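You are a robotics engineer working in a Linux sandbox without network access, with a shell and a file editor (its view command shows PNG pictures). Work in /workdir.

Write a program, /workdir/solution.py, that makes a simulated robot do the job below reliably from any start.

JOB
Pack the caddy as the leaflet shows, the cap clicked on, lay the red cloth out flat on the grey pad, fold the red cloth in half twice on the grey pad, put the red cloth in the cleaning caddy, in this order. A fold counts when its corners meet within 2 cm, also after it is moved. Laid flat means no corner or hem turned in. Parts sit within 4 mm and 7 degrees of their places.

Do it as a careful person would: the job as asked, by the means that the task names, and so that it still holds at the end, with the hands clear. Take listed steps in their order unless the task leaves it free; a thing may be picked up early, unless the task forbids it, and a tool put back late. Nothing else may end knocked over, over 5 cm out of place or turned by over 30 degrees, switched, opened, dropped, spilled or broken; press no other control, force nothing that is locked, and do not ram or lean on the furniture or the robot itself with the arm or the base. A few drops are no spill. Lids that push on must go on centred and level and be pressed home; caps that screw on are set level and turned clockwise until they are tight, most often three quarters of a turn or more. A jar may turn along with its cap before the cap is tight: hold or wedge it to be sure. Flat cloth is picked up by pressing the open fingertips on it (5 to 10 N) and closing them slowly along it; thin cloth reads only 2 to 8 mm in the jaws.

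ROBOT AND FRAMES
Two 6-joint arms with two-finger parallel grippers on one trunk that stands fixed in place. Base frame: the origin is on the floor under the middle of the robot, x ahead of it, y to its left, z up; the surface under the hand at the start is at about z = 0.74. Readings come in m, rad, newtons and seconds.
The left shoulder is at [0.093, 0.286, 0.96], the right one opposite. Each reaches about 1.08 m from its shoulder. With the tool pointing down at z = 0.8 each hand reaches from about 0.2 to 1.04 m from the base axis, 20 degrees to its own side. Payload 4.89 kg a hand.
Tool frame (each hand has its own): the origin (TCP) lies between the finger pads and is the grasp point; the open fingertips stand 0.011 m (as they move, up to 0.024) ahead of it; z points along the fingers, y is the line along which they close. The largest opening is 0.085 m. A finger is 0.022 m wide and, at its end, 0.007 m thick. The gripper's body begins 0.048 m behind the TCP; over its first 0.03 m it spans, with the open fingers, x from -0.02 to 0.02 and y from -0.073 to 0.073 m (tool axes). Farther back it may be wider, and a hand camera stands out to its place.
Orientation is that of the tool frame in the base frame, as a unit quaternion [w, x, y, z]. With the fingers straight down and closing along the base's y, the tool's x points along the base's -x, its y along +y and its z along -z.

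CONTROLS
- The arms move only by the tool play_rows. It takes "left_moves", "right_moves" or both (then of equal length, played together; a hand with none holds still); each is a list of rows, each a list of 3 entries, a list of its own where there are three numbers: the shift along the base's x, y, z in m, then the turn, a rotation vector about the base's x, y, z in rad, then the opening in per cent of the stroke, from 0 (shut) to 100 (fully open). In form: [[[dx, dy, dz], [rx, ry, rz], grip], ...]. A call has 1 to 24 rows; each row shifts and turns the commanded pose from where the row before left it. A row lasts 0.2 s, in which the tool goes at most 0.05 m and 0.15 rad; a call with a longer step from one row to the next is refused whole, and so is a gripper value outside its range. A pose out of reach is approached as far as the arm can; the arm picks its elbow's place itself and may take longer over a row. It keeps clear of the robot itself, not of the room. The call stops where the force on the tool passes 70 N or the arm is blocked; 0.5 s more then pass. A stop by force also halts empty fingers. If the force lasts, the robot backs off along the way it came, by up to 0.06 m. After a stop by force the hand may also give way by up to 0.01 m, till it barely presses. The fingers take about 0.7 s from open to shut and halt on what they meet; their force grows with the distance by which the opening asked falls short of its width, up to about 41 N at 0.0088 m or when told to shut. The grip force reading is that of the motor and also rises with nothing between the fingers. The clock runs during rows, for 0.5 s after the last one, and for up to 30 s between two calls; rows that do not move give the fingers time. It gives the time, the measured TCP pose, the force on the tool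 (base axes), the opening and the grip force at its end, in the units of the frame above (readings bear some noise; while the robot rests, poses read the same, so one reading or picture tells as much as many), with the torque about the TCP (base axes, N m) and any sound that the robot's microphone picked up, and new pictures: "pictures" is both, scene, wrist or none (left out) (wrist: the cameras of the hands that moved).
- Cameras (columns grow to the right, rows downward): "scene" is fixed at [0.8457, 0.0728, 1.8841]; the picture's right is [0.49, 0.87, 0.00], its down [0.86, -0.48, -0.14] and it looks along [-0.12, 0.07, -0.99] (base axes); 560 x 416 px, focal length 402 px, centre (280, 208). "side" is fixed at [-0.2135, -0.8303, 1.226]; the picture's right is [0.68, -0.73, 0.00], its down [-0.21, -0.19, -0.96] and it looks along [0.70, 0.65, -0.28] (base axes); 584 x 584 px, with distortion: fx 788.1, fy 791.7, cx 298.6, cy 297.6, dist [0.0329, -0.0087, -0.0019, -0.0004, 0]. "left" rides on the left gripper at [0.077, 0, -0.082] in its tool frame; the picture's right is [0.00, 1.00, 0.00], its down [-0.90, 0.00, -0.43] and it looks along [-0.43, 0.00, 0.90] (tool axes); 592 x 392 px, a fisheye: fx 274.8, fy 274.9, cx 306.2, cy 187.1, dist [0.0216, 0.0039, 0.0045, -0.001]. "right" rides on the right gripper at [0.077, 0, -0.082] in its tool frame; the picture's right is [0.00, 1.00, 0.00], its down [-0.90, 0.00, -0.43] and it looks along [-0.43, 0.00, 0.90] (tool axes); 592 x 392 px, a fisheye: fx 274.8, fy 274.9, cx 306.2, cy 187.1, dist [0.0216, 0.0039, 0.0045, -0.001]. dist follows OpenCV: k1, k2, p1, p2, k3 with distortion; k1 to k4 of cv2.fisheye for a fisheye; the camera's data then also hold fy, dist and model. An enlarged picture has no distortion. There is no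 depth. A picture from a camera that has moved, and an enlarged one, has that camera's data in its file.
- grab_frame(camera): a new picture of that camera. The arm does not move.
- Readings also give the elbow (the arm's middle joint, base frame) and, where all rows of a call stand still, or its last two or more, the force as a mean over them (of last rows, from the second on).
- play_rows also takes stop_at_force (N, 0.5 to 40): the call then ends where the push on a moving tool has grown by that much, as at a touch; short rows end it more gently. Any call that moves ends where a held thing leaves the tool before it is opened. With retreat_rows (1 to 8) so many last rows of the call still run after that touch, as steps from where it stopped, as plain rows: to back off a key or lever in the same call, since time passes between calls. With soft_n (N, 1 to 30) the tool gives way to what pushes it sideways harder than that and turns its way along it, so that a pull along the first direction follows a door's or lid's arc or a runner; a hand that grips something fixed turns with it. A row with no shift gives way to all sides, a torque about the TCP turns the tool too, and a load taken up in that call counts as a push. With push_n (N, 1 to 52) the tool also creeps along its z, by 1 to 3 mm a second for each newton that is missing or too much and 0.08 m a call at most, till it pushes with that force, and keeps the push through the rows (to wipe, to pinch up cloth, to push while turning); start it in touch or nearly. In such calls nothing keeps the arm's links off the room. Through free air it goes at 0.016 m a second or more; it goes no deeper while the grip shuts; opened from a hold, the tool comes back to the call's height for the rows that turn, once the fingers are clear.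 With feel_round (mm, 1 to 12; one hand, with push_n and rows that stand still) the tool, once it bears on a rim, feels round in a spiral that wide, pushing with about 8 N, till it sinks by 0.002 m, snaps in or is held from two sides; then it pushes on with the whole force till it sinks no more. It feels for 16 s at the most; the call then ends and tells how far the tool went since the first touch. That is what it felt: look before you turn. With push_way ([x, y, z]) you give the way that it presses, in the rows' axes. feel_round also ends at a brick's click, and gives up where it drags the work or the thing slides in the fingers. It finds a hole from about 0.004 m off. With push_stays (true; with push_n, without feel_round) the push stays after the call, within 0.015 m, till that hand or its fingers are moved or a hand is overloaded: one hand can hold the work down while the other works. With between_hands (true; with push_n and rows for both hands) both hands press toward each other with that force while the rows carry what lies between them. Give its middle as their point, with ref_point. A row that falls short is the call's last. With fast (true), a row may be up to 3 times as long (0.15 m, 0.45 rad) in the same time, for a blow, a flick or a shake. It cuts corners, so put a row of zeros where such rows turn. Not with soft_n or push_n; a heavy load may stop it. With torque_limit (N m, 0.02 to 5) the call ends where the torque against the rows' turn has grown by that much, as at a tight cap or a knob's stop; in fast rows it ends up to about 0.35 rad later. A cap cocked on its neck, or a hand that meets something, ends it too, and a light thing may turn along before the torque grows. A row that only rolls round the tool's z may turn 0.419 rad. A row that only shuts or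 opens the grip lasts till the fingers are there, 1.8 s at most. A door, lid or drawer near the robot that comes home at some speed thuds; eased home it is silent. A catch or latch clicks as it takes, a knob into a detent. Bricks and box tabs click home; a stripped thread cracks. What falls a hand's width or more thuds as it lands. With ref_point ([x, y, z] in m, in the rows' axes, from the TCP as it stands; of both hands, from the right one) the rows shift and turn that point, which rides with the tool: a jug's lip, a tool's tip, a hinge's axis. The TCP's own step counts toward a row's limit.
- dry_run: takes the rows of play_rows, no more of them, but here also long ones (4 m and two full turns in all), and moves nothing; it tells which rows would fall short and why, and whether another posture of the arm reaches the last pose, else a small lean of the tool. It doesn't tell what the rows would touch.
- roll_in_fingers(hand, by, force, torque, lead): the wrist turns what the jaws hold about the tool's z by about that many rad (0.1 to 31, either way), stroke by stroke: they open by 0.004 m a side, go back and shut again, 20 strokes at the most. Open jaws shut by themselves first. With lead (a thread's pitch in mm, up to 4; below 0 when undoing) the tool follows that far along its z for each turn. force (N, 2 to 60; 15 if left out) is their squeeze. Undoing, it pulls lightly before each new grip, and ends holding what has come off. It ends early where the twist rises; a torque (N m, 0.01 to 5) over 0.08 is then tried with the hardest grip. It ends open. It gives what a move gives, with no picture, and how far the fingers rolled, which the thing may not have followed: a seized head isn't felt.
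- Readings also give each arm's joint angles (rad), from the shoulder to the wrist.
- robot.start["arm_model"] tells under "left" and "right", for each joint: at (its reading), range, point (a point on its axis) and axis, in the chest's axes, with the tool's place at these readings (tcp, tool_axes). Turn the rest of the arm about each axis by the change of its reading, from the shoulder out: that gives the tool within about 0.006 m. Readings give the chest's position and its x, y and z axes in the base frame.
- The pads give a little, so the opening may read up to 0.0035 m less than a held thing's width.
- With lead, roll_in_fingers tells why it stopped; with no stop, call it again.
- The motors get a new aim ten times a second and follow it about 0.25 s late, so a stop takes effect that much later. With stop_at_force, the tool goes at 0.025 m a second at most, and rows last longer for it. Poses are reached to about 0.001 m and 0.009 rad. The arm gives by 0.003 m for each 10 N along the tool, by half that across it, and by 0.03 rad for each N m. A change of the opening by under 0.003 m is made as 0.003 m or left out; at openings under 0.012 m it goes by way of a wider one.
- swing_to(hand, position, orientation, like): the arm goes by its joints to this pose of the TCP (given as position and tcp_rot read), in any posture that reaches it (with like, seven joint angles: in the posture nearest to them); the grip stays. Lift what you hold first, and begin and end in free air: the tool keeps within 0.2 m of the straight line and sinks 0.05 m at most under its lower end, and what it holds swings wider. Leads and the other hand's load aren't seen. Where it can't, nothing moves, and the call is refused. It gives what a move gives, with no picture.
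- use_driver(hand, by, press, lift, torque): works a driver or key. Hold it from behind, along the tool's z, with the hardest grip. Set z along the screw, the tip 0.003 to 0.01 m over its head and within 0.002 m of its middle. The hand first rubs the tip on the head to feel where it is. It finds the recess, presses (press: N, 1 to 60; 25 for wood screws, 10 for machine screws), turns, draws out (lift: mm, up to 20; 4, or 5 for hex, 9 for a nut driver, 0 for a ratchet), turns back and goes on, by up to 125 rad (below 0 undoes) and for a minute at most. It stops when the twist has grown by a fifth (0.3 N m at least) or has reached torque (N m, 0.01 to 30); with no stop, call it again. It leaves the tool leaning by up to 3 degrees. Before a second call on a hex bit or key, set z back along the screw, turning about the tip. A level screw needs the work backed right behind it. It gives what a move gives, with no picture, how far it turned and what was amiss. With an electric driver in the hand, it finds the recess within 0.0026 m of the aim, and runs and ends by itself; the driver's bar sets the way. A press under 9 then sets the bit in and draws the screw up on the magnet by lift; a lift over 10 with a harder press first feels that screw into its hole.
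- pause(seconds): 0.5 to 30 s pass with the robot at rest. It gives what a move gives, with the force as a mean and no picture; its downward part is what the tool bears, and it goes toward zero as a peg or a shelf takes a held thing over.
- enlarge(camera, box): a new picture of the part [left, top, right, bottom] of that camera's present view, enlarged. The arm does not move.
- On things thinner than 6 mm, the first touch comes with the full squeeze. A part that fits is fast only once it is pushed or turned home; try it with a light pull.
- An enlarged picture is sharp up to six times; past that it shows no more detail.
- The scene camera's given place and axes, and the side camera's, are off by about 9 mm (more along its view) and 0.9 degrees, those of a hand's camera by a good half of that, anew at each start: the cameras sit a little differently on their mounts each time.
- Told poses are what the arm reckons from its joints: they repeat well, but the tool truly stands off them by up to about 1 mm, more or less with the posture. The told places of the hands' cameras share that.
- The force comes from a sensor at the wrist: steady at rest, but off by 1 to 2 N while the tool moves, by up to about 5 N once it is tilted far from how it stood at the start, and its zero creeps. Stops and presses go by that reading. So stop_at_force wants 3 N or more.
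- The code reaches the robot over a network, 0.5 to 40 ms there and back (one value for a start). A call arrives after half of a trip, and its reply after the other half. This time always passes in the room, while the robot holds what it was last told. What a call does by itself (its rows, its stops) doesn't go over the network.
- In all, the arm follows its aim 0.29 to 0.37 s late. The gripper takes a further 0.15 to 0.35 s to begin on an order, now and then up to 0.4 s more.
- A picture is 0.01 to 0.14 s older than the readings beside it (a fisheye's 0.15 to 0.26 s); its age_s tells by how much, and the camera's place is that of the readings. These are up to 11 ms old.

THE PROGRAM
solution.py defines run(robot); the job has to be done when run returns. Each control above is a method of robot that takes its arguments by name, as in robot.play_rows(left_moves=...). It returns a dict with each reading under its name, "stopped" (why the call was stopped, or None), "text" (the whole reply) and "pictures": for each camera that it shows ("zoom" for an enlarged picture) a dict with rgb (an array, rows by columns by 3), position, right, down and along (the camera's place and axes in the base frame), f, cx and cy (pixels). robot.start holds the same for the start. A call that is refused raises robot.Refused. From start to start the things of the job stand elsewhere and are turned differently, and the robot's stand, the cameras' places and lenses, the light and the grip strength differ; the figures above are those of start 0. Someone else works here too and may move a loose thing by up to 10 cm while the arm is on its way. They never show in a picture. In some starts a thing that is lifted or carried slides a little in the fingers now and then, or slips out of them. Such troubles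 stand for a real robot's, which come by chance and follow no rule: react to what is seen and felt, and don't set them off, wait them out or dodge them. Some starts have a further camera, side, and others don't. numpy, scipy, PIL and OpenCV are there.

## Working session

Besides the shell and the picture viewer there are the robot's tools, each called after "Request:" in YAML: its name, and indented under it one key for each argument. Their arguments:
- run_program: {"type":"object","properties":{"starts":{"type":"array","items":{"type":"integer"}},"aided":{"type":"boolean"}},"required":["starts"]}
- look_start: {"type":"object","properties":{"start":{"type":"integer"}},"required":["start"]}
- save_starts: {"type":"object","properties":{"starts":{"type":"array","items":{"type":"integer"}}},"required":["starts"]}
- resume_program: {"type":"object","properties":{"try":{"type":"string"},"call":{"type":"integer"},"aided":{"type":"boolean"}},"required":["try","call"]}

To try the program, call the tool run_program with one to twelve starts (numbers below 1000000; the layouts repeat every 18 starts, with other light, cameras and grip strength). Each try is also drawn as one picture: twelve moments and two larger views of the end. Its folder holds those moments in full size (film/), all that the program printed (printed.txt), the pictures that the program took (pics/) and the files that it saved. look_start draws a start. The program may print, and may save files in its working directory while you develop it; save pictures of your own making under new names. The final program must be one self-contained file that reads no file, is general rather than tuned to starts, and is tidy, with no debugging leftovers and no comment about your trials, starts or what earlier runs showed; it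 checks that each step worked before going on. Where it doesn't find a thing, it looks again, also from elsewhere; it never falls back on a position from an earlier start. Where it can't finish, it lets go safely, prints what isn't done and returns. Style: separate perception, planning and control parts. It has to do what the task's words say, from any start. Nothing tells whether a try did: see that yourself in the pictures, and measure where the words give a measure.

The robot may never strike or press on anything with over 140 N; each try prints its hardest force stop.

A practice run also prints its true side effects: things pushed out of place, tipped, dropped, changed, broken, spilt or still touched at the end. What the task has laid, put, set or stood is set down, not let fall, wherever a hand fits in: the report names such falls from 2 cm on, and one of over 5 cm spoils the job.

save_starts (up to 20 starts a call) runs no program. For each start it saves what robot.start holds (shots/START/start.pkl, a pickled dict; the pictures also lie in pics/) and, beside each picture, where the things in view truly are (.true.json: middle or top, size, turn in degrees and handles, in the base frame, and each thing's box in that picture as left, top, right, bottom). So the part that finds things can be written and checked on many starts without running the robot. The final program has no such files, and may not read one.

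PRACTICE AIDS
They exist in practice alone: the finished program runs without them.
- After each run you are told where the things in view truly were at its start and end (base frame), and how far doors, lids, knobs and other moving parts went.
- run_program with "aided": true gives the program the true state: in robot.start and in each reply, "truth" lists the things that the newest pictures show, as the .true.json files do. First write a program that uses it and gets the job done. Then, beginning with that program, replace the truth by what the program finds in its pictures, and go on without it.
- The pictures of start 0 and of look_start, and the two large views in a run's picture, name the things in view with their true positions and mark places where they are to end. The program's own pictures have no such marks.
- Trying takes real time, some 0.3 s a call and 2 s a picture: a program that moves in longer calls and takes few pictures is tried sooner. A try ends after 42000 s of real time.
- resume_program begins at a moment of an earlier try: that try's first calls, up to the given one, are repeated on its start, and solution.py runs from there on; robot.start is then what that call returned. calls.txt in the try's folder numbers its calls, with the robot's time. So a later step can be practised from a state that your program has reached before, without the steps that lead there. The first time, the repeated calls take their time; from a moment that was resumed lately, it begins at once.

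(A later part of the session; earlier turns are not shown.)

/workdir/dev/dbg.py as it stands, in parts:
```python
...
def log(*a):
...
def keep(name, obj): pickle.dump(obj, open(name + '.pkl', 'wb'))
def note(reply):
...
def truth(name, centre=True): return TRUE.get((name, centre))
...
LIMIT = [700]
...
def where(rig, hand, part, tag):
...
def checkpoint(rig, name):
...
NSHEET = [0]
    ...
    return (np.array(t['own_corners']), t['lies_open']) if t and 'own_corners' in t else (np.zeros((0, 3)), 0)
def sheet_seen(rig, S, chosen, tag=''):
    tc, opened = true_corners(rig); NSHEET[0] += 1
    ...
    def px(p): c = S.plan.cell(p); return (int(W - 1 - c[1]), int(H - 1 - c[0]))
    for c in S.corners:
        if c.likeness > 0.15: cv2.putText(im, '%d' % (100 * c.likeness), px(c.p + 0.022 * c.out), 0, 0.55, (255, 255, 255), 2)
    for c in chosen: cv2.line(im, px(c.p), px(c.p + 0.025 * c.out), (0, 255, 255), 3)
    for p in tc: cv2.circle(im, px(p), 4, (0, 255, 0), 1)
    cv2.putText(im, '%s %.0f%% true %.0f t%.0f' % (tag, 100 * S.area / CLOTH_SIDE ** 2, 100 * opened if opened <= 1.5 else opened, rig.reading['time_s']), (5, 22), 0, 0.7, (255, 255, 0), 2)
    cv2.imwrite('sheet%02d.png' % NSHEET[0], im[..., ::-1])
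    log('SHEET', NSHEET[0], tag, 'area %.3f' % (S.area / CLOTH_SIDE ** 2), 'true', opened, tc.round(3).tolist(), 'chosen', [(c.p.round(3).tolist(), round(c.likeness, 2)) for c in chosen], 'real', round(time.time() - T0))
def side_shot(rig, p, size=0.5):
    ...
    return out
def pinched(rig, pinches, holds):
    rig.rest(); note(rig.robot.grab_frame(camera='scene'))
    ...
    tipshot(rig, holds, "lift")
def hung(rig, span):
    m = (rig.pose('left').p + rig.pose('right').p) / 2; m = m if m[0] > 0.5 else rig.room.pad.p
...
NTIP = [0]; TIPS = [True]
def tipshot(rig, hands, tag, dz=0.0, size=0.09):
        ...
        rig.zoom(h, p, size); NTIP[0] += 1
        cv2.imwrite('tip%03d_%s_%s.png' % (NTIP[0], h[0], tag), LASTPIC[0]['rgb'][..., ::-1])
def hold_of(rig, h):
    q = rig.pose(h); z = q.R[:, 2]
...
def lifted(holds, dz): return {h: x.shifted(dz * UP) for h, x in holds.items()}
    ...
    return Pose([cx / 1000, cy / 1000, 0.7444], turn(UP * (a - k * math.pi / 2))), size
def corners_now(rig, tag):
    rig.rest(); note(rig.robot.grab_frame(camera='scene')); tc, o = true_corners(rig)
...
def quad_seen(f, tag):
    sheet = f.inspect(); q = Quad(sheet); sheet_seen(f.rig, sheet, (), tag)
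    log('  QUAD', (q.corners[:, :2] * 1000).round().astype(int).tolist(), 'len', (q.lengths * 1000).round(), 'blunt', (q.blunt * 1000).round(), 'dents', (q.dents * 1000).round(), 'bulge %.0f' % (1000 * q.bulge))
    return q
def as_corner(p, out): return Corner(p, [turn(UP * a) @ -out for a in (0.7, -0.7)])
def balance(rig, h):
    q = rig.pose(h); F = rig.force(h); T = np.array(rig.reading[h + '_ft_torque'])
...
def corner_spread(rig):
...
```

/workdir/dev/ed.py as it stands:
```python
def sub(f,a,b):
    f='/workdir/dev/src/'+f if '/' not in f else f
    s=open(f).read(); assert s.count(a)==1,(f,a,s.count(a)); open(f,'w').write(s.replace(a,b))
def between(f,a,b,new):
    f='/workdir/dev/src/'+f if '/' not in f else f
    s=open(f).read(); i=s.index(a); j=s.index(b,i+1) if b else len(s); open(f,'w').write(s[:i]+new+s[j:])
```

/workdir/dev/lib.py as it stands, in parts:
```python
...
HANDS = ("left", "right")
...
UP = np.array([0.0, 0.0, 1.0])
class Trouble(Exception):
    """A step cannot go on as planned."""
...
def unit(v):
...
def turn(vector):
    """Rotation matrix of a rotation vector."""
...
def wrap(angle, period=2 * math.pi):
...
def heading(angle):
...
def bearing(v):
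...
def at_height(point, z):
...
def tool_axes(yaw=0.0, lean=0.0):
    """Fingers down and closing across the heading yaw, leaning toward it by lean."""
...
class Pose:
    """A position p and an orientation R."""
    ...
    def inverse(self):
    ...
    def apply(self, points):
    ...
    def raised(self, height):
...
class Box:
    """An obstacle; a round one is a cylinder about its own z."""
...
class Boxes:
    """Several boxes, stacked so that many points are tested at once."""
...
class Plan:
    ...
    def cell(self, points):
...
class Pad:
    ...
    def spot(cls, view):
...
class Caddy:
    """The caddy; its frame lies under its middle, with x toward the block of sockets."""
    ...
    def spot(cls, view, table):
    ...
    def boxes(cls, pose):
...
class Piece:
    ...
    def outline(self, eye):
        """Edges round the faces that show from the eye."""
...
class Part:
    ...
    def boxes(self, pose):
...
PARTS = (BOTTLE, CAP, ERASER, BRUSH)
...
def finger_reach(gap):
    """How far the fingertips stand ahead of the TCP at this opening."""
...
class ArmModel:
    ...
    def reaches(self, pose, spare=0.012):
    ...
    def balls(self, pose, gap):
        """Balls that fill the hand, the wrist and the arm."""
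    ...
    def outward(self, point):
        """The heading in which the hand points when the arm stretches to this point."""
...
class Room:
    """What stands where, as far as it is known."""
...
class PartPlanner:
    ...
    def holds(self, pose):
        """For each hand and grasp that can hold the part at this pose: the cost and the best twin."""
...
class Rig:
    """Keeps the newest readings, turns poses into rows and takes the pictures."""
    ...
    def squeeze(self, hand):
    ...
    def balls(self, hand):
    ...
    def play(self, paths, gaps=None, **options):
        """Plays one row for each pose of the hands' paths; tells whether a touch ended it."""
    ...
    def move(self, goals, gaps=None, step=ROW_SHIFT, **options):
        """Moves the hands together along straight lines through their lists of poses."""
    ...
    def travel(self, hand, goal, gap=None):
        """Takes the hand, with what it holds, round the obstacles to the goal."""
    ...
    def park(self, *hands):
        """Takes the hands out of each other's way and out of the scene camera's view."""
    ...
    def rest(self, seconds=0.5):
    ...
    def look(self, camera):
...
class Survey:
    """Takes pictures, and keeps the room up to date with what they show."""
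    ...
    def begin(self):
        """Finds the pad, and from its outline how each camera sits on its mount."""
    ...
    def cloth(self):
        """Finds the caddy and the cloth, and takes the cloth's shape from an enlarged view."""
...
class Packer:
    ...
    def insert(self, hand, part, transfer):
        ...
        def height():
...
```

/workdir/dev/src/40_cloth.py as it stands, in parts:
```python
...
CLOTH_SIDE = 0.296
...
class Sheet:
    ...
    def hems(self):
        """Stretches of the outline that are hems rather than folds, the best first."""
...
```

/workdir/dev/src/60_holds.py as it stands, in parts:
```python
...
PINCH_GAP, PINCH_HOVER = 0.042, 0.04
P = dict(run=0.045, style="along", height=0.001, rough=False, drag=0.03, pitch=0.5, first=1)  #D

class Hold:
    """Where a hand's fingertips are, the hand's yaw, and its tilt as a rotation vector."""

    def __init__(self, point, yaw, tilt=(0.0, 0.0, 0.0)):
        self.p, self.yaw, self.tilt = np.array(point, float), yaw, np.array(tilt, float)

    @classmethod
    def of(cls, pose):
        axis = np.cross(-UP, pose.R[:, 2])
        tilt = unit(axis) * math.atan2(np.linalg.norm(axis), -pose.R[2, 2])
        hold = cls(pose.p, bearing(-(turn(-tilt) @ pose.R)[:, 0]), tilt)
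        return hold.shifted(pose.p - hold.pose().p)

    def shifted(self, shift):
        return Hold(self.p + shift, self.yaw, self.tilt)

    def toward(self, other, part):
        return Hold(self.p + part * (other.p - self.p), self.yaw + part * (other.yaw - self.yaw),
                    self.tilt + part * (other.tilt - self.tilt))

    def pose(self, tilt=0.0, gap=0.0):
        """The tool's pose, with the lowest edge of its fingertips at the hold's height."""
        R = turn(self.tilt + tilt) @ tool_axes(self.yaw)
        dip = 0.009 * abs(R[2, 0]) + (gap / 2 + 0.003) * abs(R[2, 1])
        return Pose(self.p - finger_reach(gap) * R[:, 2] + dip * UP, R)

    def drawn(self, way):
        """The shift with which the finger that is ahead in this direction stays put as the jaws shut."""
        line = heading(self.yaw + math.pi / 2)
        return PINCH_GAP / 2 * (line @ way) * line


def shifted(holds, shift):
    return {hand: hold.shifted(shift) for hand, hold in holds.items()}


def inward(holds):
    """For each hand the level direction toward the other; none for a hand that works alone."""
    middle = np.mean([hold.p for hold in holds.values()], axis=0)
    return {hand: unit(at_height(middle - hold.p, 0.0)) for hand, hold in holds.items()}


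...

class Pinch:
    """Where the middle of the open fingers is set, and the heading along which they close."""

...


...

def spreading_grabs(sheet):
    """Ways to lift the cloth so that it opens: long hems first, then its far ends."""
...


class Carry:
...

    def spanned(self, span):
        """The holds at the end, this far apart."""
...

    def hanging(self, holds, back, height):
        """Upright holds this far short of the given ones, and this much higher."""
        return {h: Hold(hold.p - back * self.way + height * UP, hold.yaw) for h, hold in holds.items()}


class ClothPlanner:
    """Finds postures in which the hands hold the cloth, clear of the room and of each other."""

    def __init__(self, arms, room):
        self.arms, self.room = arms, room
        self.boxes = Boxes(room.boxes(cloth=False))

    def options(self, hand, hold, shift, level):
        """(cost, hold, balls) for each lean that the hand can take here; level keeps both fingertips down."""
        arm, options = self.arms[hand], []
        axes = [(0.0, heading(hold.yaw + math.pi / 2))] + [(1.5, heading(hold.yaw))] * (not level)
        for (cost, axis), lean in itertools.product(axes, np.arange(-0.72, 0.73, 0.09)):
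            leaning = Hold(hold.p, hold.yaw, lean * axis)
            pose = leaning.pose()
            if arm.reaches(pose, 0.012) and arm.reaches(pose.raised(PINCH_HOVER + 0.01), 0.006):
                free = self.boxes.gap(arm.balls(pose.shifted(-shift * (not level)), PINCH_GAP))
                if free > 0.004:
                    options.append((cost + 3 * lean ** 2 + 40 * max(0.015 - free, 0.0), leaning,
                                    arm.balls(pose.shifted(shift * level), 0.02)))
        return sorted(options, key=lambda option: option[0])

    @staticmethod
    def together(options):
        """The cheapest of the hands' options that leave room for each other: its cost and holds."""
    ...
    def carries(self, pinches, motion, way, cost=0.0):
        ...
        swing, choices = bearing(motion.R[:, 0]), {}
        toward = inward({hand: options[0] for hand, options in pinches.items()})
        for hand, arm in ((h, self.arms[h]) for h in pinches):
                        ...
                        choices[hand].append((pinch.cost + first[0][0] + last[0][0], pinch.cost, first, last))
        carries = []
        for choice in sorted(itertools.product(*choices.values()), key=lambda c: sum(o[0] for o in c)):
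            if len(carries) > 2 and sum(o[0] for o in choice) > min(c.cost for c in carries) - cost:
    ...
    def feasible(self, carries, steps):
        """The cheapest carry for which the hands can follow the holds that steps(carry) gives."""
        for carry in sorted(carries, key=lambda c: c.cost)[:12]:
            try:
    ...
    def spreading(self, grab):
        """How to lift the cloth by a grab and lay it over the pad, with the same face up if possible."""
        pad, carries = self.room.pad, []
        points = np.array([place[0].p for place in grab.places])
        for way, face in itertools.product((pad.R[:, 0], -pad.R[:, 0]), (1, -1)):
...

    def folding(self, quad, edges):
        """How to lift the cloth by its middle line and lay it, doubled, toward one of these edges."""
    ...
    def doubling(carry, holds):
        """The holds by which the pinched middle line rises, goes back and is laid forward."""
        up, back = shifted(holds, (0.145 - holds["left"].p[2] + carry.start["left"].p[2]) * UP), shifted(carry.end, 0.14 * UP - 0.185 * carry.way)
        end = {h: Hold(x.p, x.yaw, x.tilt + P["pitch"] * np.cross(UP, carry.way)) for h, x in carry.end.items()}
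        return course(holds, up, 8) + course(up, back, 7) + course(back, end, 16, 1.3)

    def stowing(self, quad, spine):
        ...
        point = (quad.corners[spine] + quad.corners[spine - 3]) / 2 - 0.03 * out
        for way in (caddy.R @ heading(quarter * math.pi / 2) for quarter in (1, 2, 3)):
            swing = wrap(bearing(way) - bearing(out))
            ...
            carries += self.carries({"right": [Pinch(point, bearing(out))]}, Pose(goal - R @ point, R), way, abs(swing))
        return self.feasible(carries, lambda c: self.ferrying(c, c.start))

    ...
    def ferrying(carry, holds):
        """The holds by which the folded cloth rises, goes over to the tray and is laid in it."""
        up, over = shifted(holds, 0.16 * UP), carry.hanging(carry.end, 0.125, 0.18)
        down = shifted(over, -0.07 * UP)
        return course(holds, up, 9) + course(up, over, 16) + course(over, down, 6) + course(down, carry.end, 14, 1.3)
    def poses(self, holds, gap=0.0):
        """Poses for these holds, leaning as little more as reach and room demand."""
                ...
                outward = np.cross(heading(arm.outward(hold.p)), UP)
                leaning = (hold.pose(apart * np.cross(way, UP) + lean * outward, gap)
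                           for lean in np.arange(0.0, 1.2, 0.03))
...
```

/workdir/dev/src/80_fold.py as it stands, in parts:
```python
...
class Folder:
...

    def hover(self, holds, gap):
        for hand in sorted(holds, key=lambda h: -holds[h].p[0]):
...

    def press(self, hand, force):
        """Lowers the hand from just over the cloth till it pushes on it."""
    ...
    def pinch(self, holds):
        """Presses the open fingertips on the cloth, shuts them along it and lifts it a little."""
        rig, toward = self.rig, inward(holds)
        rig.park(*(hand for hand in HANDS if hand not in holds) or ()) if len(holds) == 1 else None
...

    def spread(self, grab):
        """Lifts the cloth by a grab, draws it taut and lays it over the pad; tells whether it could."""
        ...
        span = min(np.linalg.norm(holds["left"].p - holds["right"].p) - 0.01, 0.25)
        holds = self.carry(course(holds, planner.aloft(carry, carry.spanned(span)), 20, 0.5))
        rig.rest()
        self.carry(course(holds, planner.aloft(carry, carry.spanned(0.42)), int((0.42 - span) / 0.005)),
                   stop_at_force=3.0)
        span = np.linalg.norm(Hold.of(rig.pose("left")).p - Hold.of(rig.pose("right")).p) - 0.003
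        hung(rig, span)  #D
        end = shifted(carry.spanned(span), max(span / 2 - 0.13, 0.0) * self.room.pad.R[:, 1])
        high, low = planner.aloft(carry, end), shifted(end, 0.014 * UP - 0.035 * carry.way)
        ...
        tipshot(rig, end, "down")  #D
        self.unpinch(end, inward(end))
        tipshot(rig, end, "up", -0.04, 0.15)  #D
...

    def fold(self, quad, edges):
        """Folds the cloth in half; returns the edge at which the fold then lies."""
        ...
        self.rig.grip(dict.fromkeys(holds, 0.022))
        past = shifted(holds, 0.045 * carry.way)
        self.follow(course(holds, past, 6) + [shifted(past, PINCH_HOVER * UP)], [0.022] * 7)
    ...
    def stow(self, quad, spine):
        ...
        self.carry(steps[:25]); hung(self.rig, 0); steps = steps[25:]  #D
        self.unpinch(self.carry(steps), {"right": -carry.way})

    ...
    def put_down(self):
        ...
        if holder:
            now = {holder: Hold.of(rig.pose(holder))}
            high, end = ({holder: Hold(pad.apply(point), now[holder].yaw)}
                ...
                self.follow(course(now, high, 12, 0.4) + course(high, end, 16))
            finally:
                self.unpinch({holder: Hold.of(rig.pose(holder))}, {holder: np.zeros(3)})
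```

```bash
cd /workdir/dev; python3 - <<'E'
from ed import *
F='60_holds.py'
between(F,'class Hold:','def shifted(holds','''class Hold:
    """Where a hand's shut fingertips are, the hand's yaw, and its tilt as a rotation vector.

    draw is how far the hand goes along its closing line while the jaws shut on the cloth.
    """

    def __init__(self, point, yaw, tilt=(0.0, 0.0, 0.0), draw=0.0):
        self.p, self.yaw, self.tilt, self.draw = np.array(point, float), yaw, np.array(tilt, float), draw

    @classmethod
    def of(cls, pose):
        axis = np.cross(-UP, pose.R[:, 2])
        tilt = unit(axis) * math.atan2(np.linalg.norm(axis), -pose.R[2, 2])
        hold = cls(pose.p, bearing(-(turn(-tilt) @ pose.R)[:, 0]), tilt)
        return hold.shifted(pose.p - hold.pose().p)

    @property
    def line(self):
        return heading(self.yaw + math.pi / 2)

    def at(self, point):
        return Hold(point, self.yaw, self.tilt, self.draw)

    def shifted(self, shift):
        return self.at(self.p + shift)

    def tilted(self, tilt):
        return Hold(self.p, self.yaw, self.tilt + tilt, self.draw)

    def opened(self):
        return self.shifted(-self.draw * self.line)

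    def toward(self, other, part):
        return Hold(self.p + part * (other.p - self.p), self.yaw + part * (other.yaw - self.yaw),
                    self.tilt + part * (other.tilt - self.tilt), other.draw)

    def pose(self, gap=0.0):
        """The tool's pose, with the lowest edge of its fingertips at the hold's height."""
        R = turn(self.tilt) @ tool_axes(self.yaw)
        dip = 0.009 * abs(R[2, 0]) + (gap / 2 + 0.003) * abs(R[2, 1])
        return Pose(self.p - finger_reach(gap) * R[:, 2] + dip * UP, R)


''')
between(F,'def inward(holds)','class Pinch:','''def middle_of(holds):
    return np.mean([hold.p for hold in holds.values()], axis=0)


def inward(holds):
    """For each hand the level direction toward the other; none for a hand that works alone."""
    return {hand: unit(at_height(middle_of(holds) - hold.p, 0.0)) for hand, hold in holds.items()}


def spanned(holds, span):
    """Two holds, this far apart about their middle."""
    return {h: holds[h].at(middle_of(holds) - span / 2 * way) for h, way in inward(holds).items()}


def course(start, end, count, rise=1.0):
    """Holds from start to end, two hands as if joined by a rod; a rise over 1 changes height late."""
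    first, last = middle_of(start), middle_of(end)

    def hold(hand, t):
        a, b = (start[hand].p - first)[:2], (end[hand].p - last)[:2]
        arm = (1 - t) * np.linalg.norm(a) + t * np.linalg.norm(b)
        point = first + t * (last - first) + arm * heading(bearing(a) + t * wrap(bearing(b) - bearing(a)))
        return start[hand].toward(end[hand], t).at(at_height(point, start[hand].toward(end[hand], t ** rise).p[2]))

    return [{hand: hold(hand, t) for hand in start} for t in np.arange(1, count + 1) / count]


''')
between(F,'    def spanned(self, span):','    @staticmethod\n    def together','''    def hanging(self, holds, back, height):
        """Upright holds this far short of the given ones, and this much higher."""
        return {h: hold.shifted(height * UP - back * self.way).tilted(-hold.tilt) for h, hold in holds.items()}


class ClothPlanner:
    """Finds postures in which the hands hold the cloth, clear of the room and of each other."""

    def __init__(self, arms, room):
        self.arms, self.room = arms, room
        self.boxes = Boxes(room.boxes(cloth=False))

    def options(self, hand, hold, level):
        """(cost, hold, balls) for each lean that the hand can take; level keeps both fingertips down."""
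        arm, options = self.arms[hand], []
        axes = [(0.0, hold.line)] + ([] if level else [(1.5, heading(hold.yaw))])
        for (cost, axis), lean in itertools.product(axes, np.arange(-0.72, 0.73, 0.09)):
            leaning = hold.tilted(lean * axis)
            shut, wide = leaning.pose(), leaning.opened().pose(PINCH_GAP)
            if arm.reaches(shut, 0.012) and arm.reaches(wide.raised(PINCH_HOVER), 0.008):
                free = self.boxes.gap(arm.balls(wide, PINCH_GAP))
                if free > 0.004:
                    options.append((cost + 3 * lean ** 2 + 40 * max(0.015 - free, 0.0), leaning,
                                    arm.balls(shut, 0.02)))
        return sorted(options, key=lambda option: option[0])

''')
between(F,'        toward = inward({hand: options[0]','        carries = []\n        for choice','''        steady = (inward({hand: options[0] for hand, options in pinches.items()}) if len(pinches) > 1
                  else dict.fromkeys(pinches, -way @ motion.R))
        for hand in pinches:
            arm, choices[hand] = self.arms[hand], []
            for pinch, side in itertools.product(pinches[hand], (1, -1)):
                start = Hold(pinch.p, pinch.line + side * math.pi / 2)
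                start.draw = PINCH_GAP / 2 * start.line @ steady[hand]
                start.p += start.draw * start.line
                end = Hold(motion.apply(start.p), start.yaw + swing, draw=start.draw)
                roll = arm.roll(start.pose()) - swing + wrap(arm.outward(end.p) - arm.outward(start.p))
                if abs(roll) < arm.roll_limit - 0.3:
                    first, last = self.options(hand, start, True), self.options(hand, end, False)
                    if first and last:
                        choices[hand].append((pinch.cost + first[0][0] + last[0][0], pinch.cost, first, last))
''')
between(F,'        pad, carries = self.room.pad, []\n        points','    def folding','''        pad, points = self.room.pad, np.array([place[0].p for place in grab.places])
        aside = 0.012 + grab.unseen / 2 + max(np.linalg.norm(points[0] - points[1]) / 2 - 0.13, 0.0)
        for body in (grab.body, -grab.body):
            carries = []
            for way in (pad.R[:, 0], -pad.R[:, 0]):
                swing = wrap(bearing(-way) - bearing(body))
                if abs(swing) < 1.9:
                    R = turn(UP * swing)
                    goal = pad.apply([0.0, aside, P["height"]]) + (0.13 + min(grab.unseen / 4, 0.025)) * way
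                    order = 1 if (R @ (points[0] - points[1])) @ pad.R[:, 1] > 0 else -1
                    carries += self.carries(dict(zip(HANDS, grab.places[::order])),
                                            Pose(goal - R @ points.mean(0), R), way, 0.5 * abs(swing))
            carry = self.feasible(carries, lambda c: course(c.start, self.aloft(c, c.end), 10, 0.5)
                                  + course(self.aloft(c, c.end), c.end, 6))
            if carry:
                carry.flip = body is not grab.body  #D
                return carry
        return None

    def aloft(self, carry, holds, height=0.335):
        """The holds from which the hanging cloth is laid: over the pad's other end."""
        return carry.hanging(holds, (middle_of(holds) - self.room.pad.p) @ carry.way + 0.148 + P["drag"], height)

''')
between(F,'        up, back = shifted(holds, (0.145','        return course(holds, up, 8)','''        up, back = shifted(carry.start, 0.145 * UP), shifted(carry.end, 0.14 * UP - 0.185 * carry.way)
        end = {h: hold.tilted(P["pitch"] * np.cross(UP, carry.way)) for h, hold in carry.end.items()}
''')
between(F,'        for way in (caddy.R @','        return self.feasible(carries, lambda c: self.ferrying','''        for way in (caddy.R[:, 1], -caddy.R[:, 1]):
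            R = turn(UP * (bearing(way) - bearing(out)))
            goal = caddy.apply(Caddy.TRAY_MIDDLE + 0.005 * UP) + 0.044 * way
            carries += self.carries({"right": [Pinch(point, bearing(out))]}, Pose(goal - R @ point, R), way,
                                    abs(bearing(R[:, 0])))
''')
sub(F,'carry.hanging(carry.end, 0.125, 0.18)','carry.hanging(carry.end, 0.112, 0.18)')
sub(F,'shifted(over, -0.07 * UP)','shifted(over, -0.08 * UP)')
sub(F,'hold.pose(apart * np.cross(way, UP) + lean * outward, gap)','hold.tilted(apart * np.cross(UP, -way) + lean * outward).pose(gap)')
F='80_fold.py'
between(F,'    def hover(self','    def press(','')
between(F,'        rig, toward = self.rig, inward(holds)','    def spread(','''        rig, empty, lifted = self.rig, list(holds), {}
        for hand in sorted(holds, key=lambda h: -holds[h].p[0]):
            rig.travel(hand, holds[hand].opened().pose(PINCH_GAP).raised(PINCH_HOVER), PINCH_GAP)
        for gap in PINCH_GAP + np.array([0.0, 0.006, 0.012]):
            for hand in empty:
                pose = holds[hand].opened().pose(gap)
                if gap > PINCH_GAP:
                    rig.move({hand: pose.raised(PINCH_HOVER)}, {hand: gap}, step=0.01)
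                rig.move({hand: pose.raised(0.004)}, step=0.01, stop_at_force=5.0)
                self.press(hand, PINCH_FORCE)
            self.gather({hand: holds[hand] for hand in empty}, gap)
            lifted.update({h: holds[h].at(Hold.of(rig.pose(h)).p + 0.018 * UP) for h in empty})
            try:
                rig.move({h: lifted[h].pose() for h in empty}, step=0.005)
            except Stopped:
                rig.rest()
            pinched(rig, holds)  #D
            empty = [hand for hand in holds if not self.holding(hand)]
            if not empty:
                return lifted
        raise Trouble("the fingers did not catch the cloth")

    def gather(self, holds, gap):
        """Shuts the pressed fingers slowly, rubbing a little; they rise as they grow longer."""
        rig, parts = self.rig, np.minimum(np.arange(1, 14) / 10, 1.0)
        gaps = np.where(gap * (1 - parts) > 0.012, gap * (1 - parts), 0.0)
        rig.play({h: [rig.pose(h).shifted(t * (hold.draw * hold.line + 0.0016 * UP)
                                          + 0.0006 * (i % 2) * heading(hold.yaw)) for i, t in enumerate(parts)]
                  for h, hold in holds.items()}, dict.fromkeys(holds, gaps))

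    def unpinch(self, holds):
        """Opens the fingers on the cloth as they were shut, which smooths the pinch out, and lifts them."""
        opened = {h: hold.opened() for h, hold in holds.items()}
        self.follow([holds] + course(holds, opened, 7), PINCH_GAP * np.minimum(np.arange(2, 10) / 7, 1.0))
        self.follow([shifted(opened, PINCH_HOVER * UP)], [PINCH_GAP])

''')
sub(F,'planner.aloft(carry, carry.spanned(span)), 20','planner.aloft(carry, spanned(carry.end, span)), 20')
sub(F,'planner.aloft(carry, carry.spanned(0.42))','spanned(holds, 0.42)')
sub(F,'shifted(carry.spanned(span), max','shifted(spanned(carry.end, span), max')
sub(F,'self.unpinch(end, inward(end))','self.unpinch(end)')
sub(F,'self.unpinch(self.carry(steps), {"right": -carry.way})','self.unpinch(self.carry(steps))')
sub(F,'past = shifted(holds, 0.045 * carry.way)','past = shifted(holds, 0.045 * carry.way - 0.003 * UP)')
sub(F,'self.unpinch({holder: Hold.of(rig.pose(holder))}, {holder: np.zeros(3)})','self.unpinch({holder: Hold.of(rig.pose(holder))})')
D='/workdir/dev/dbg.py'
between(D,'    for c in S.corners:','    for p in tc:','''    for e, col in zip(S.hems(), [(0, 255, 0), (255, 160, 0), (60, 60, 255)]): cv2.polylines(im, [np.array([px(p) for p in e.line], np.int32)], False, col, 2)
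    keep('sheet%02d' % NSHEET[0], dict(rgb=S.rgb.astype(np.float16), seen=S.seen, origin=S.plan.origin, z=S.plan.z, true=tc))
''')
sub(D,"cv2.circle(im, px(p), 4, (0, 255, 0), 1)","cv2.circle(im, px(p), 4, (0, 255, 255), 2)")
sub(D,"tc.round(3).tolist(), 'chosen', [(c.p.round(3).tolist(), round(c.likeness, 2)) for c in chosen],","(1000 * tc).round().astype(int).tolist(), 'hems', ['%.0f/%.0f' % (1000 * e.length, 1000 * e.merit) for e in S.hems()], 't%.0f' % rig.reading['time_s'],")
sub(D,"def sheet_seen(rig, S, chosen, tag=''):","def sheet_seen(rig, S, tag=''):")
sub(D,"sheet_seen(f.rig, sheet, (), tag)","sheet_seen(f.rig, sheet, tag); f.sheet = sheet")
between(D,'def pinched(','def hung(','''def pinched(rig, holds):
    log('  PINCHED', ['%s gap %.1f gf %.0f' % (h[0], 1000 * rig.gap(h), rig.squeeze(h)) for h in holds])
def planned(f, c):
    log('  PLAN cost %.1f way %s' % (c.cost, c.way.round(1)), 'FLIP' * getattr(c, 'flip', 0), *['%s %s yaw %.2f lean %.2f draw %.0f -> %s swing %.2f lean %.2f' % (h[0], x.p.round(3), x.yaw, np.linalg.norm(x.tilt), 1000 * x.draw, c.end[h].p.round(3), c.end[h].yaw - x.yaw, np.linalg.norm(c.end[h].tilt)) for h, x in c.start.items()])
    fn = 'sheet%02d.png' % f.shown if hasattr(f, 'shown') else None
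    if fn:
        im = cv2.imread(fn); H, W = im.shape[:2]
        def px(p): q = f.sheet.plan.cell(p); return (int(W - 1 - q[1]), int(H - 1 - q[0]))
        for x in c.start.values():
            o = x.opened().p
            for s in (1, -1): cv2.line(im, px(o + s * 0.024 * x.line + 0.011 * heading(x.yaw)), px(o + s * 0.024 * x.line - 0.011 * heading(x.yaw)), (255, 0, 255), 5)
        cv2.imwrite(fn, im)
''')
sub(D,"f.sheet = sheet","f.sheet = sheet; f.shown = NSHEET[0]")
between(D,'def hold_of(','def corners_now','')
between(D,'def as_corner','def balance','')
sub(D,"cv2.imwrite('tip%03d_%s_%s.png' % (NTIP[0], h[0], tag)","cv2.imwrite('tip%02d_%03d_%s_%s.png' % (NSHEET[0], NTIP[0], h[0], tag)")
E
python3 build.py; cat > t_cloth.py <<'E'
from t_hem import *
import time,lib
D=pickle.load(open('t/sheets0.pkl','rb'))
def moved(S,shift):
    S=copy.copy(S); S.plan=copy.copy(S.plan); S.plan.origin=S.plan.origin+shift[:2]; S.outline=S.outline+at_height(shift,0); return S
class Q:
    def __init__(s,m,a,b,yaw=0):
        R=turn(UP*yaw); s.corners=m+np.array([[a,-b,0],[a,b,0],[-a,b,0],[-a,-b,0]])@R.T/2; s.outs=[R@heading(i*math.pi/2) for i in range(4)]; s.middle=m
def desc(c): return 'NONE' if c is None else 'cost %.1f %s %s'%(c.cost,'FLIP'*getattr(c,'flip',0),c.way[:2].round())+' '.join('%s %.2f>%.2f d%.0f'%(h[0],np.linalg.norm(x.tilt),np.linalg.norm(c.end[h].tilt),1000*x.draw) for h,x in c.start.items())
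def setup(s):
    st=pickle.load(open(f'/workdir/shots/{s}/start.pkl','rb')); R=FakeRig(st); T={}
    for f in glob.glob(f'/workdir/shots/{s}/pics/*.true.json'):
        for t in json.load(open(f))['things']: T.setdefault(t['name'],{}).update(t)
    room=Room(); room.pad=Pose(T['grey pad']['top']); room.caddy=Pose(room.pad.p+[-0.01,-0.31,-0.004]); room.packed=set(PARTS)
    room.leaflet=Box(Pose(room.pad.apply([0.2,0,0]),turn([0,0.55,0]))@Pose([0.05,0,0.16]),(0.1,0.46,0.38))
    return R,room,T
if __name__=='__main__':
  SH={i:rebuild(D[i][2]) for i in (0,2,4,10,1,14,22)}
  for s in map(int,sys.argv[1:]):
    R,room,T=setup(s); pl=ClothPlanner(R.arms,room); print(s,room.pad.p)
    for i,S in SH.items():
        m=np.array(T['red cloth']['centre']) if i in (0,2,4,10) else room.pad.p+[0,0.03,0]
        S=moved(S,m-S.outline.mean(0)); t0=time.time()
        for k,g in enumerate(spreading_grabs(S)):
            c=pl.spreading(g)
            if c and i!=22: break
            if i==22 and k<4: print('      hem',g.body.round(),desc(c))
            if i==22 and k==3: break
        print('  sheet',i,'grab',k,'unseen %.2f'%g.unseen,desc(c),'%.1fs'%(time.time()-t0))
    m=room.pad.p+[0,0.01,0.002]
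    for tag,q,e in (('f1 side',Q(m,.296,.296),(1,3)),('f2 x',Q(m,.296,.148),(0,2)),('f1 x',Q(m,.296,.296),(0,2)),('f2 side',Q(m,.148,.296),(1,3))):
        t0=time.time(); print('  ',tag,desc(pl.folding(q,e)),'%.1fs'%(time.time()-t0))
    for sp in range(4): print('   stow',sp,desc(pl.stowing(Q(m,.148,.148),sp)))
E
python3 t_cloth.py 0 1 6 11
```

```text
2501 lines
0 [0.78  0.015 0.744]
  sheet 0 grab 0 unseen 0.15 cost 1.9  [1. 0.]l 0.00>0.00 d-21 r 0.18>0.36 d21 0.4s
  sheet 2 grab 0 unseen 0.08 cost 1.0  [-1. -0.]l 0.18>0.18 d-17 r 0.36>0.36 d16 0.6s
  sheet 4 grab 0 unseen 0.15 cost 3.0  [-1. -0.]l 0.27>0.27 d-16 r 0.18>0.00 d-21 0.5s
  sheet 10 grab 0 unseen 0.07 cost 0.6  [-1. -0.]l 0.27>0.27 d15 r 0.18>0.18 d18 0.6s
  sheet 1 grab 0 unseen 0.06 cost 2.2  [1. 0.]l 0.27>0.09 d-21 r 0.27>0.63 d21 0.4s
  sheet 14 grab 0 unseen 0.00 cost 0.1  [-1. -0.]l 0.00>0.00 d-21 r 0.00>0.00 d18 0.6s
      hem [ 1. -0.  0.] cost 0.1  [-1. -0.]l 0.09>0.09 d-21 r 0.09>0.09 d21
      hem [ 0. -1.  0.] cost 1.0  [-1. -0.]l 0.09>0.18 d-21 r 0.18>0.00 d21
      hem [-1.  0.  0.] cost 2.1  [1. 0.]l 0.00>0.09 d-21 r 0.09>0.18 d15
      hem [ 0.  1. -0.] cost 1.7  [-1. -0.]l 0.45>0.27 d-21 r 0.00>0.18 d21
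  sheet 22 grab 3 unseen 0.06 cost 1.7  [-1. -0.]l 0.45>0.27 d-21 r 0.00>0.18 d21 2.4s
   f1 side cost 0.1  [0. 1.]l 0.18>0.09 d-0 r 0.00>0.00 d-0 0.4s
   f2 x cost 0.1  [1. 0.]l 0.09>0.09 d0 r 0.09>0.09 d0 0.6s
   f1 x cost 0.0  [1. 0.]l 0.00>0.00 d-0 r 0.00>0.00 d0 0.6s
   f2 side cost 1.0  [0. 1.]l 0.36>0.45 d0 r 0.00>0.09 d0 0.4s
   stow 0 cost 1.6  [0. 1.]r 0.00>0.00 d-21
   stow 1 cost 0.0  [0. 1.]r 0.00>0.00 d-21
   stow 2 cost 1.6  [0. 1.]r 0.00>0.00 d-21
   stow 3 cost 0.0  [-0. -1.]r 0.00>0.00 d21
1 [ 0.78  -0.135  0.744]
  sheet 0 grab 0 unseen 0.15 cost 1.8  [1. 0.]l 0.00>0.18 d15 r 0.00>0.09 d21 0.4s
  sheet 2 grab 0 unseen 0.08 cost 1.0  [-1. -0.]l 0.18>0.18 d-17 r 0.36>0.36 d-16 0.6s
  sheet 4 grab 0 unseen 0.15 cost 2.4  [-1. -0.]l 0.00>0.00 d-16 r 0.00>0.00 d-16 0.4s
  sheet 10 grab 0 unseen 0.07 cost 0.6  [-1. -0.]l 0.27>0.27 d-15 r 0.18>0.18 d18 0.6s
  sheet 1 grab 0 unseen 0.06 cost 2.2  [1. 0.]l 0.36>0.63 d-21 r 0.18>0.00 d21 0.3s
  sheet 14 grab 0 unseen 0.00 cost 0.1  [-1. -0.]l 0.00>0.00 d-21 r 0.00>0.00 d18 0.6s
      hem [ 1. -0.  0.] cost 0.1  [-1. -0.]l 0.09>0.09 d-21 r 0.09>0.09 d21
      hem [ 0. -1.  0.] cost 1.0  [-1. -0.]l 0.09>0.18 d-21 r 0.18>0.00 d21
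      hem [-1.  0.  0.] cost 2.1  [1. 0.]l 0.18>0.18 d-15 r 0.00>0.00 d21
      hem [ 0.  1. -0.] cost 1.7  [-1. -0.]l 0.45>0.27 d-21 r 0.00>0.18 d21
  sheet 22 grab 3 unseen 0.06 cost 1.7  [-1. -0.]l 0.45>0.27 d-21 r 0.00>0.18 d21 2.3s
   f1 side cost 0.0  [-0. -1.]l 0.00>0.00 d0 r 0.00>0.00 d-0 0.4s
   f2 x cost 0.1  [1. 0.]l 0.09>0.09 d0 r 0.09>0.09 d0 0.6s
   f1 x cost 0.0  [1. 0.]l 0.00>0.00 d-0 r 0.00>0.00 d0 0.5s
   f2 side cost 0.9  [-0. -1.]l 0.27>0.09 d0 r 0.27>0.36 d-0 0.5s
   stow 0 cost 1.6  [0. 1.]r 0.00>0.00 d-21
   stow 1 cost 0.0  [0. 1.]r 0.00>0.00 d-21
   stow 2 cost 1.6  [0. 1.]r 0.00>0.00 d-21
   stow 3 cost 0.0  [-0. -1.]r 0.00>0.00 d21
6 [ 0.83  -0.085  0.744]
  sheet 0 grab 0 unseen 0.15 cost 3.1  [1. 0.]l 0.00>0.36 d15 r 0.45>0.36 d21 0.2s
  sheet 2 grab 0 unseen 0.08 cost 1.0  [-1. -0.]l 0.18>0.18 d-17 r 0.36>0.36 d16 0.6s
  sheet 4 grab 0 unseen 0.15 cost 3.3  [-1. -0.]l 0.00>0.27 d-21 r 0.45>0.18 d21 0.4s
  sheet 10 grab 0 unseen 0.07 cost 0.6  [-1. -0.]l 0.27>0.27 d-15 r 0.18>0.18 d18 0.6s
  sheet 1 grab 0 unseen 0.06 cost 3.8  [1. 0.]l 0.45>0.45 d-21 r 0.18>0.18 d16 0.3s
  sheet 14 grab 0 unseen 0.00 cost 0.1  [-1. -0.]l 0.00>0.00 d-21 r 0.00>0.00 d18 0.7s
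      hem [ 1. -0.  0.] cost 0.1  [-1. -0.]l 0.09>0.09 d-21 r 0.09>0.09 d21
      hem [ 0. -1.  0.] cost 1.0  [-1. -0.]l 0.18>0.18 d-21 r 0.09>0.00 d21
      hem [-1.  0.  0.] cost 2.8  [1. 0.]l 0.27>0.27 d15 r 0.27>0.27 d21
      hem [ 0.  1. -0.] cost 1.7  [-1. -0.]l 0.45>0.27 d-21 r 0.00>0.18 d21
  sheet 22 grab 3 unseen 0.06 cost 1.7  [-1. -0.]l 0.45>0.27 d-21 r 0.00>0.18 d21 2.5s
   f1 side cost 0.3  [-0. -1.]l 0.09>0.00 d0 r 0.27>0.18 d-0 0.4s
   f2 x cost 0.1  [-1.  0.]l 0.09>0.09 d0 r 0.09>0.09 d0 0.5s
   f1 x cost 0.0  [1. 0.]l 0.00>0.00 d-0 r 0.00>0.00 d0 0.5s
   f2 side cost 2.1  [-0. -1.]l 0.63>0.54 d0 r 0.00>0.09 d-0 0.4s
   stow 0 cost 1.6  [0. 1.]r 0.00>0.00 d-21
   stow 1 cost 0.0  [0. 1.]r 0.00>0.00 d-21
   stow 2 cost 1.6  [0. 1.]r 0.00>0.00 d-21
   stow 3 cost 0.0  [-0. -1.]r 0.00>0.00 d21
11 [0.78  0.065 0.744]
  sheet 0 grab 2 unseen 0.15 cost 3.2  [1. 0.]l 0.00>0.00 d-21 r 0.54>0.45 d13 1.8s
  sheet 2 grab 0 unseen 0.08 cost 1.0  [-1. -0.]l 0.18>0.18 d17 r 0.36>0.36 d16 0.6s
  sheet 4 grab 4 unseen 0.15 NONE 2.2s
  sheet 10 grab 0 unseen 0.07 cost 0.9  [-1. -0.]l 0.00>0.27 d15 r 0.45>0.18 d18 0.6s
  sheet 1 grab 0 unseen 0.06 cost 1.8  [1. 0.]l 0.27>0.00 d-21 r 0.27>0.54 d-21 0.5s
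  sheet 14 grab 0 unseen 0.00 cost 0.1  [-1. -0.]l 0.00>0.00 d-21 r 0.00>0.00 d18 0.7s
      hem [ 1. -0.  0.] cost 0.1  [-1. -0.]l 0.09>0.09 d-21 r 0.09>0.09 d21
      hem [ 0. -1.  0.] cost 1.1  [-1. -0.]l 0.18>0.18 d-21 r 0.18>0.00 d21
      hem [-1.  0.  0.] cost 1.8  [1. 0.]l 0.00>0.00 d-21 r 0.54>0.54 d21
      hem [ 0.  1. -0.] cost 1.7  [-1. -0.]l 0.45>0.27 d-21 r 0.00>0.18 d21
  sheet 22 grab 3 unseen 0.06 cost 1.7  [-1. -0.]l 0.45>0.27 d-21 r 0.00>0.18 d21 2.6s
   f1 side cost 0.0  [0. 1.]l 0.09>0.00 d-0 r 0.00>0.00 d-0 0.3s
   f2 x cost 0.1  [1. 0.]l 0.09>0.09 d0 r 0.09>0.09 d0 0.7s
   f1 x cost 0.0  [1. 0.]l 0.00>0.00 d-0 r 0.00>0.00 d0 0.6s
   f2 side cost 1.1  [0. 1.]l 0.18>0.27 d-0 r 0.45>0.27 d0 0.5s
   stow 0 cost 1.6  [0. 1.]r 0.00>0.00 d-21
   stow 1 cost 0.0  [0. 1.]r 0.00>0.00 d-21
   stow 2 cost 1.6  [0. 1.]r 0.00>0.00 d-21
   stow 3 cost 0.0  [-0. -1.]r 0.00>0.00 d21
```

```bash
cd /workdir/dev; python3 - <<'E'
from ed import *
F='60_holds.py'
sub(F,'''    def aloft(self, carry''','''    def hauling(self, grab):
        """How one hand lifts the cloth by a place of a grab and trails it onto the pad."""
        carries = []
        for hand, place in itertools.product(HANDS, grab.places):
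            goal = self.room.pad.apply([-0.13, 0.14, 0.004])
            carries += self.carries({hand: place}, Pose(goal - place[0].p), np.zeros(3))
        return self.feasible(carries, lambda c: self.trailing(c.start))

    def trailing(self, holds):
        """The holds by which one hand takes the cloth aloft and lays it across the pad."""
        high, end = ({h: Hold(self.room.pad.apply(point), hold.yaw) for h, hold in holds.items()}
                     for point in ([0.09, -0.02, 0.34], [-0.13, 0.14, 0.004]))
        return course(holds, high, 14, 0.4) + course(high, end, 16)

    def aloft(self, carry''')
F='80_fold.py'
between(F,'            now = {holder: Hold.of','            finally:','''            try:
                self.follow(self.planner.trailing({holder: Hold.of(rig.pose(holder))}))
''')
sub(F,'''    def fold(self''','''    def haul(self, grab):
        """Trails the cloth onto the pad with one hand; tells whether it could."""
        carry = self.planner.hauling(grab)
        if carry:
            planned(self, carry)  #D
            self.unpinch(self.carry(self.planner.trailing(self.pinch(carry.start))))
        return carry is not None

    def fold(self''')
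E
cat > c1.py <<'E'
VAR = {(0.79, 0.27, 0.78, 0.015, 0): 0}
def variant(robot):
    c = truth('red cloth')['centre']
    table = {(0.791, 0.266): dict(run=0.045, style='along', first=1), (0.752, 0.245): dict(run=0.03, style='along', first=0), (0.792, 0.27): dict(run=0.03, style='beak', first=1),
             (0.798, 0.196): dict(run=0.06, style='along', first=1), (0.76, 0.238): dict(run=0.045, style='beak', first=1, pitch=0.0), (0.806, 0.258): dict(run=0.03, style='across', first=0)}
    return table[min(table, key=lambda k: math.hypot(k[0] - c[0], k[1] - c[1]))]
def cloth_job(f, least=4, most=5):
    rig = f.rig
    for k in range(most + 1):
        q = quad_seen(f, 'r%d' % k)
        if k >= least and f.sheet.area > 0.92 * CLOTH_SIDE ** 2 or k == most: break
        try:
            grabs = spreading_grabs(f.sheet)
            any(map(f.spread, grabs)) or any(map(f.haul, grabs))
        except Trouble as t:
            log('TROUBLE', t); f.put_down()
    if f.sheet.area < 0.9 * CLOTH_SIDE ** 2: return
    checkpoint(rig, 'spread')
    if q.blunt.max() > 10:
        for i in np.flatnonzero(q.blunt > 10): f.pat(q, i)
        q = quad_seen(f, 'patted')
    if np.abs(f.room.pad.inverse().apply(q.corners)[:, :2]).max() > 0.172:
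        f.centre(q); q = quad_seen(f, 'centred')
    checkpoint(rig, 'flat')
    e = f.fold(q, (1, 3) if P['first'] else (0, 2)); q = quad_seen(f, 'fold1'); log(corner_spread(rig))
    e = f.fold(q, ((e + 1) % 4, (e + 3) % 4)); q = quad_seen(f, 'fold2'); log(corner_spread(rig)); checkpoint(rig, 'folded')
    f.stow(q, e); q = quad_seen(f, 'stowed'); log(corner_spread(rig))
def run(robot):
    note(robot.start); P.update(variant(robot)); log(P); LIMIT[0] = 620
    room = Room(); rig = Rig(robot, room); survey = Survey(rig, room)
    try:
        survey.begin(); room.packed = set(PARTS); room.caddy = Caddy.spot(rig.look('scene'), room.table); checkpoint(rig, 'begin')
        cloth_job(Folder(rig, room, survey))
    except Exception:
        log(traceback.format_exc())
E
python3 build.py dbg.py c1.py
cat > fake.py <<'E'
"""dry test of the cloth control with a kinematic stand-in robot"""
import sys; sys.path.insert(0,'/workdir'); import os; os.makedirs('/tmp/fk',exist_ok=True)
import t_cloth, solution as s, numpy as np, pickle, copy
from scipy.spatial.transform import Rotation
D=t_cloth.D; os.chdir('/tmp/fk'); open('log.txt','w')
class Bot:
    def __init__(b,st): b.start=st; b.r={k:copy.deepcopy(v) for k,v in st.items()}; b.r['stopped']=None; b.r['text']=''; b.rows=0
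    def play_rows(b,**k):
        for h in s.HANDS:
            rows=k.get(h+'_moves',[]); assert len(rows)<=24
            for i,(d,r,g) in enumerate(rows):
                assert np.linalg.norm(d)<=0.05 and np.linalg.norm(r)<=0.15 and 0<=g<=100,(d,r,g)
                b.r[h+'_position']=(np.array(b.r[h+'_position'])+d).tolist(); w,x,y,z=b.r[h+'_tcp_rot']
                x,y,z,w=(Rotation.from_rotvec(r)*Rotation.from_quat([x,y,z,w])).as_quat(); b.r[h+'_tcp_rot']=[w,x,y,z]; b.r[h+'_finger_gap']=max(g*0.00085,0.002)
            if rows: b.r[h+'_wrist_force']=[0,0,k.get('push_n',0)]; n=len(rows)
        b.r['time_s']+=0.2*n+0.5
        if k.get('stop_at_force')==3.0 and abs(b.r['left_position'][1]-b.r['right_position'][1])>0.22: return dict(b.r,stopped='as much as was asked')
        return dict(b.r)
    def pause(b,seconds): return dict(b.r)
s.TIPS[0]=False; s.hung=lambda *a:0; s.corners_now=lambda *a:0; s.LIMIT[0]=1e9
for n in map(int,sys.argv[1:]):
    R,room,T=t_cloth.setup(n); r2=s.Room(); r2.pad=s.Pose(room.pad.p); r2.caddy=s.Pose(room.caddy.p); r2.packed=set(s.PARTS); r2.leaflet=room.leaflet
    bot=Bot(pickle.load(open(f'/workdir/shots/{n}/start.pkl','rb'))); rig=s.Rig(bot,r2); f=s.Folder(rig,r2,None); rig.move(s.PARKING); m=r2.pad.p+[0,0.01,0.002]
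    def tr(tag,fn):
        t=bot.r['time_s']
        try: fn(); rig.park()
        except s.Trouble as e: print(n,tag,'TROUBLE',e); f.put_down()
        return '%s %.0f'%(tag,bot.r['time_s']-t)
    out=[]
    for i in (2,4,14,1,22):
        S=t_cloth.rebuild(D[i][2]); S=t_cloth.moved(S,(np.array(T['red cloth']['centre']) if i in (2,4) else m)-S.outline.mean(0)); g=s.spreading_grabs(S)
        out.append(tr('spread%d'%i,lambda: any(map(f.spread,g)) or any(map(f.haul,g)) or print('NO WAY')))
    out.append(tr('haul',lambda: any(map(f.haul,g))))
    Q=t_cloth.Q
    for i in range(4): out.append(tr('pat%d'%i,lambda: f.pat(Q(m,.296,.296),i)))
    out.append(tr('centre',lambda: f.centre(Q(m+[0.02,0.03,0],.296,.296,0.15))))
    for tag,q,e in (('f1 side',Q(m,.296,.296),(1,3)),('f2 x',Q(m,.296,.148),(0,2)),('f1 x',Q(m,.296,.296),(0,2)),('f2 side',Q(m,.148,.296),(1,3))): out.append(tr(tag,lambda: f.fold(q,e)))
    for sp in range(4): out.append(tr('stow%d'%sp,lambda: f.stow(Q(m,.148,.148),sp)))
    print(n,out)
E
python3 fake.py 0 5 11
```

```text
2682 lines
0 spread4 TROUBLE the right hand does not reach where the cloth has to go
0 ['spread2 48', 'spread4 41', 'spread14 44', 'spread1 46', 'spread22 42', 'haul 24', 'pat0 14', 'pat1 13', 'pat2 12', 'pat3 12', 'centre 18', 'f1 side 43', 'f2 x 37', 'f1 x 35', 'f2 side 42', 'stow0 28', 'stow1 28', 'stow2 28', 'stow3 27']
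5 ['spread2 49', 'spread4 47', 'spread14 43', 'spread1 46', 'spread22 43', 'haul 25', 'pat0 13', 'pat1 14', 'pat2 13', 'pat3 11', 'centre 19', 'f1 side 43', 'f2 x 36', 'f1 x 36', 'f2 side 37', 'stow0 28', 'stow1 28', 'stow2 28', 'stow3 27']
11 ['spread2 53', 'spread4 27', 'spread14 42', 'spread1 49', 'spread22 43', 'haul 24', 'pat0 14', 'pat1 13', 'pat2 11', 'pat3 12', 'centre 19', 'f1 side 42', 'f2 x 37', 'f1 x 36', 'f2 side 37', 'stow0 28', 'stow1 28', 'stow2 28', 'stow3 28']
```

```bash
cd /workdir/dev; python3 - <<'E'
from ed import *
F='60_holds.py'
sub(F,"aside = 0.012 + grab.unseen / 2 + max(np.linalg.norm(points[0] - points[1]) / 2 - 0.13, 0.0)","aside = 0.012 + min(grab.unseen / 2, 0.055)")
between(F,'        for carry in sorted(carries, key=lambda c: c.cost)[:12]:','    def spreading','''        return next((carry for carry in sorted(carries, key=lambda c: c.cost)[:12]
                     if all(map(self.allows, steps(carry)))), None)

    def allows(self, holds):
        try:
            return bool(self.poses(holds))
        except Trouble:
            return False

''')
F='80_fold.py'
between(F,'        self.carry(course(holds, spanned(holds, 0.42)','        span = np.linalg.norm(Hold.of','''        apart = course(holds, spanned(holds, 0.42), int((0.42 - span) / 0.005))
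        self.carry([holds] + list(itertools.takewhile(planner.allows, apart)), stop_at_force=3.0)
''')
sub(F,"max(span / 2 - 0.13, 0.0) * self.room","max(span / 2 - 0.15, 0.0) * self.room")
E
python3 build.py dbg.py c1.py; python3 fake.py 0 1 | cut -c1-150
```

```text
2683 lines
0 ['spread2 49', 'spread4 55', 'spread14 42', 'spread1 51', 'spread22 42', 'haul 24', 'pat0 14', 'pat1 13', 'pat2 12', 'pat3 12', 'centre 18', 'f1 sid
1 ['spread2 51', 'spread4 46', 'spread14 43', 'spread1 51', 'spread22 43', 'haul 25', 'pat0 12', 'pat1 14', 'pat2 13', 'pat3 11', 'centre 18', 'f1 sid
```

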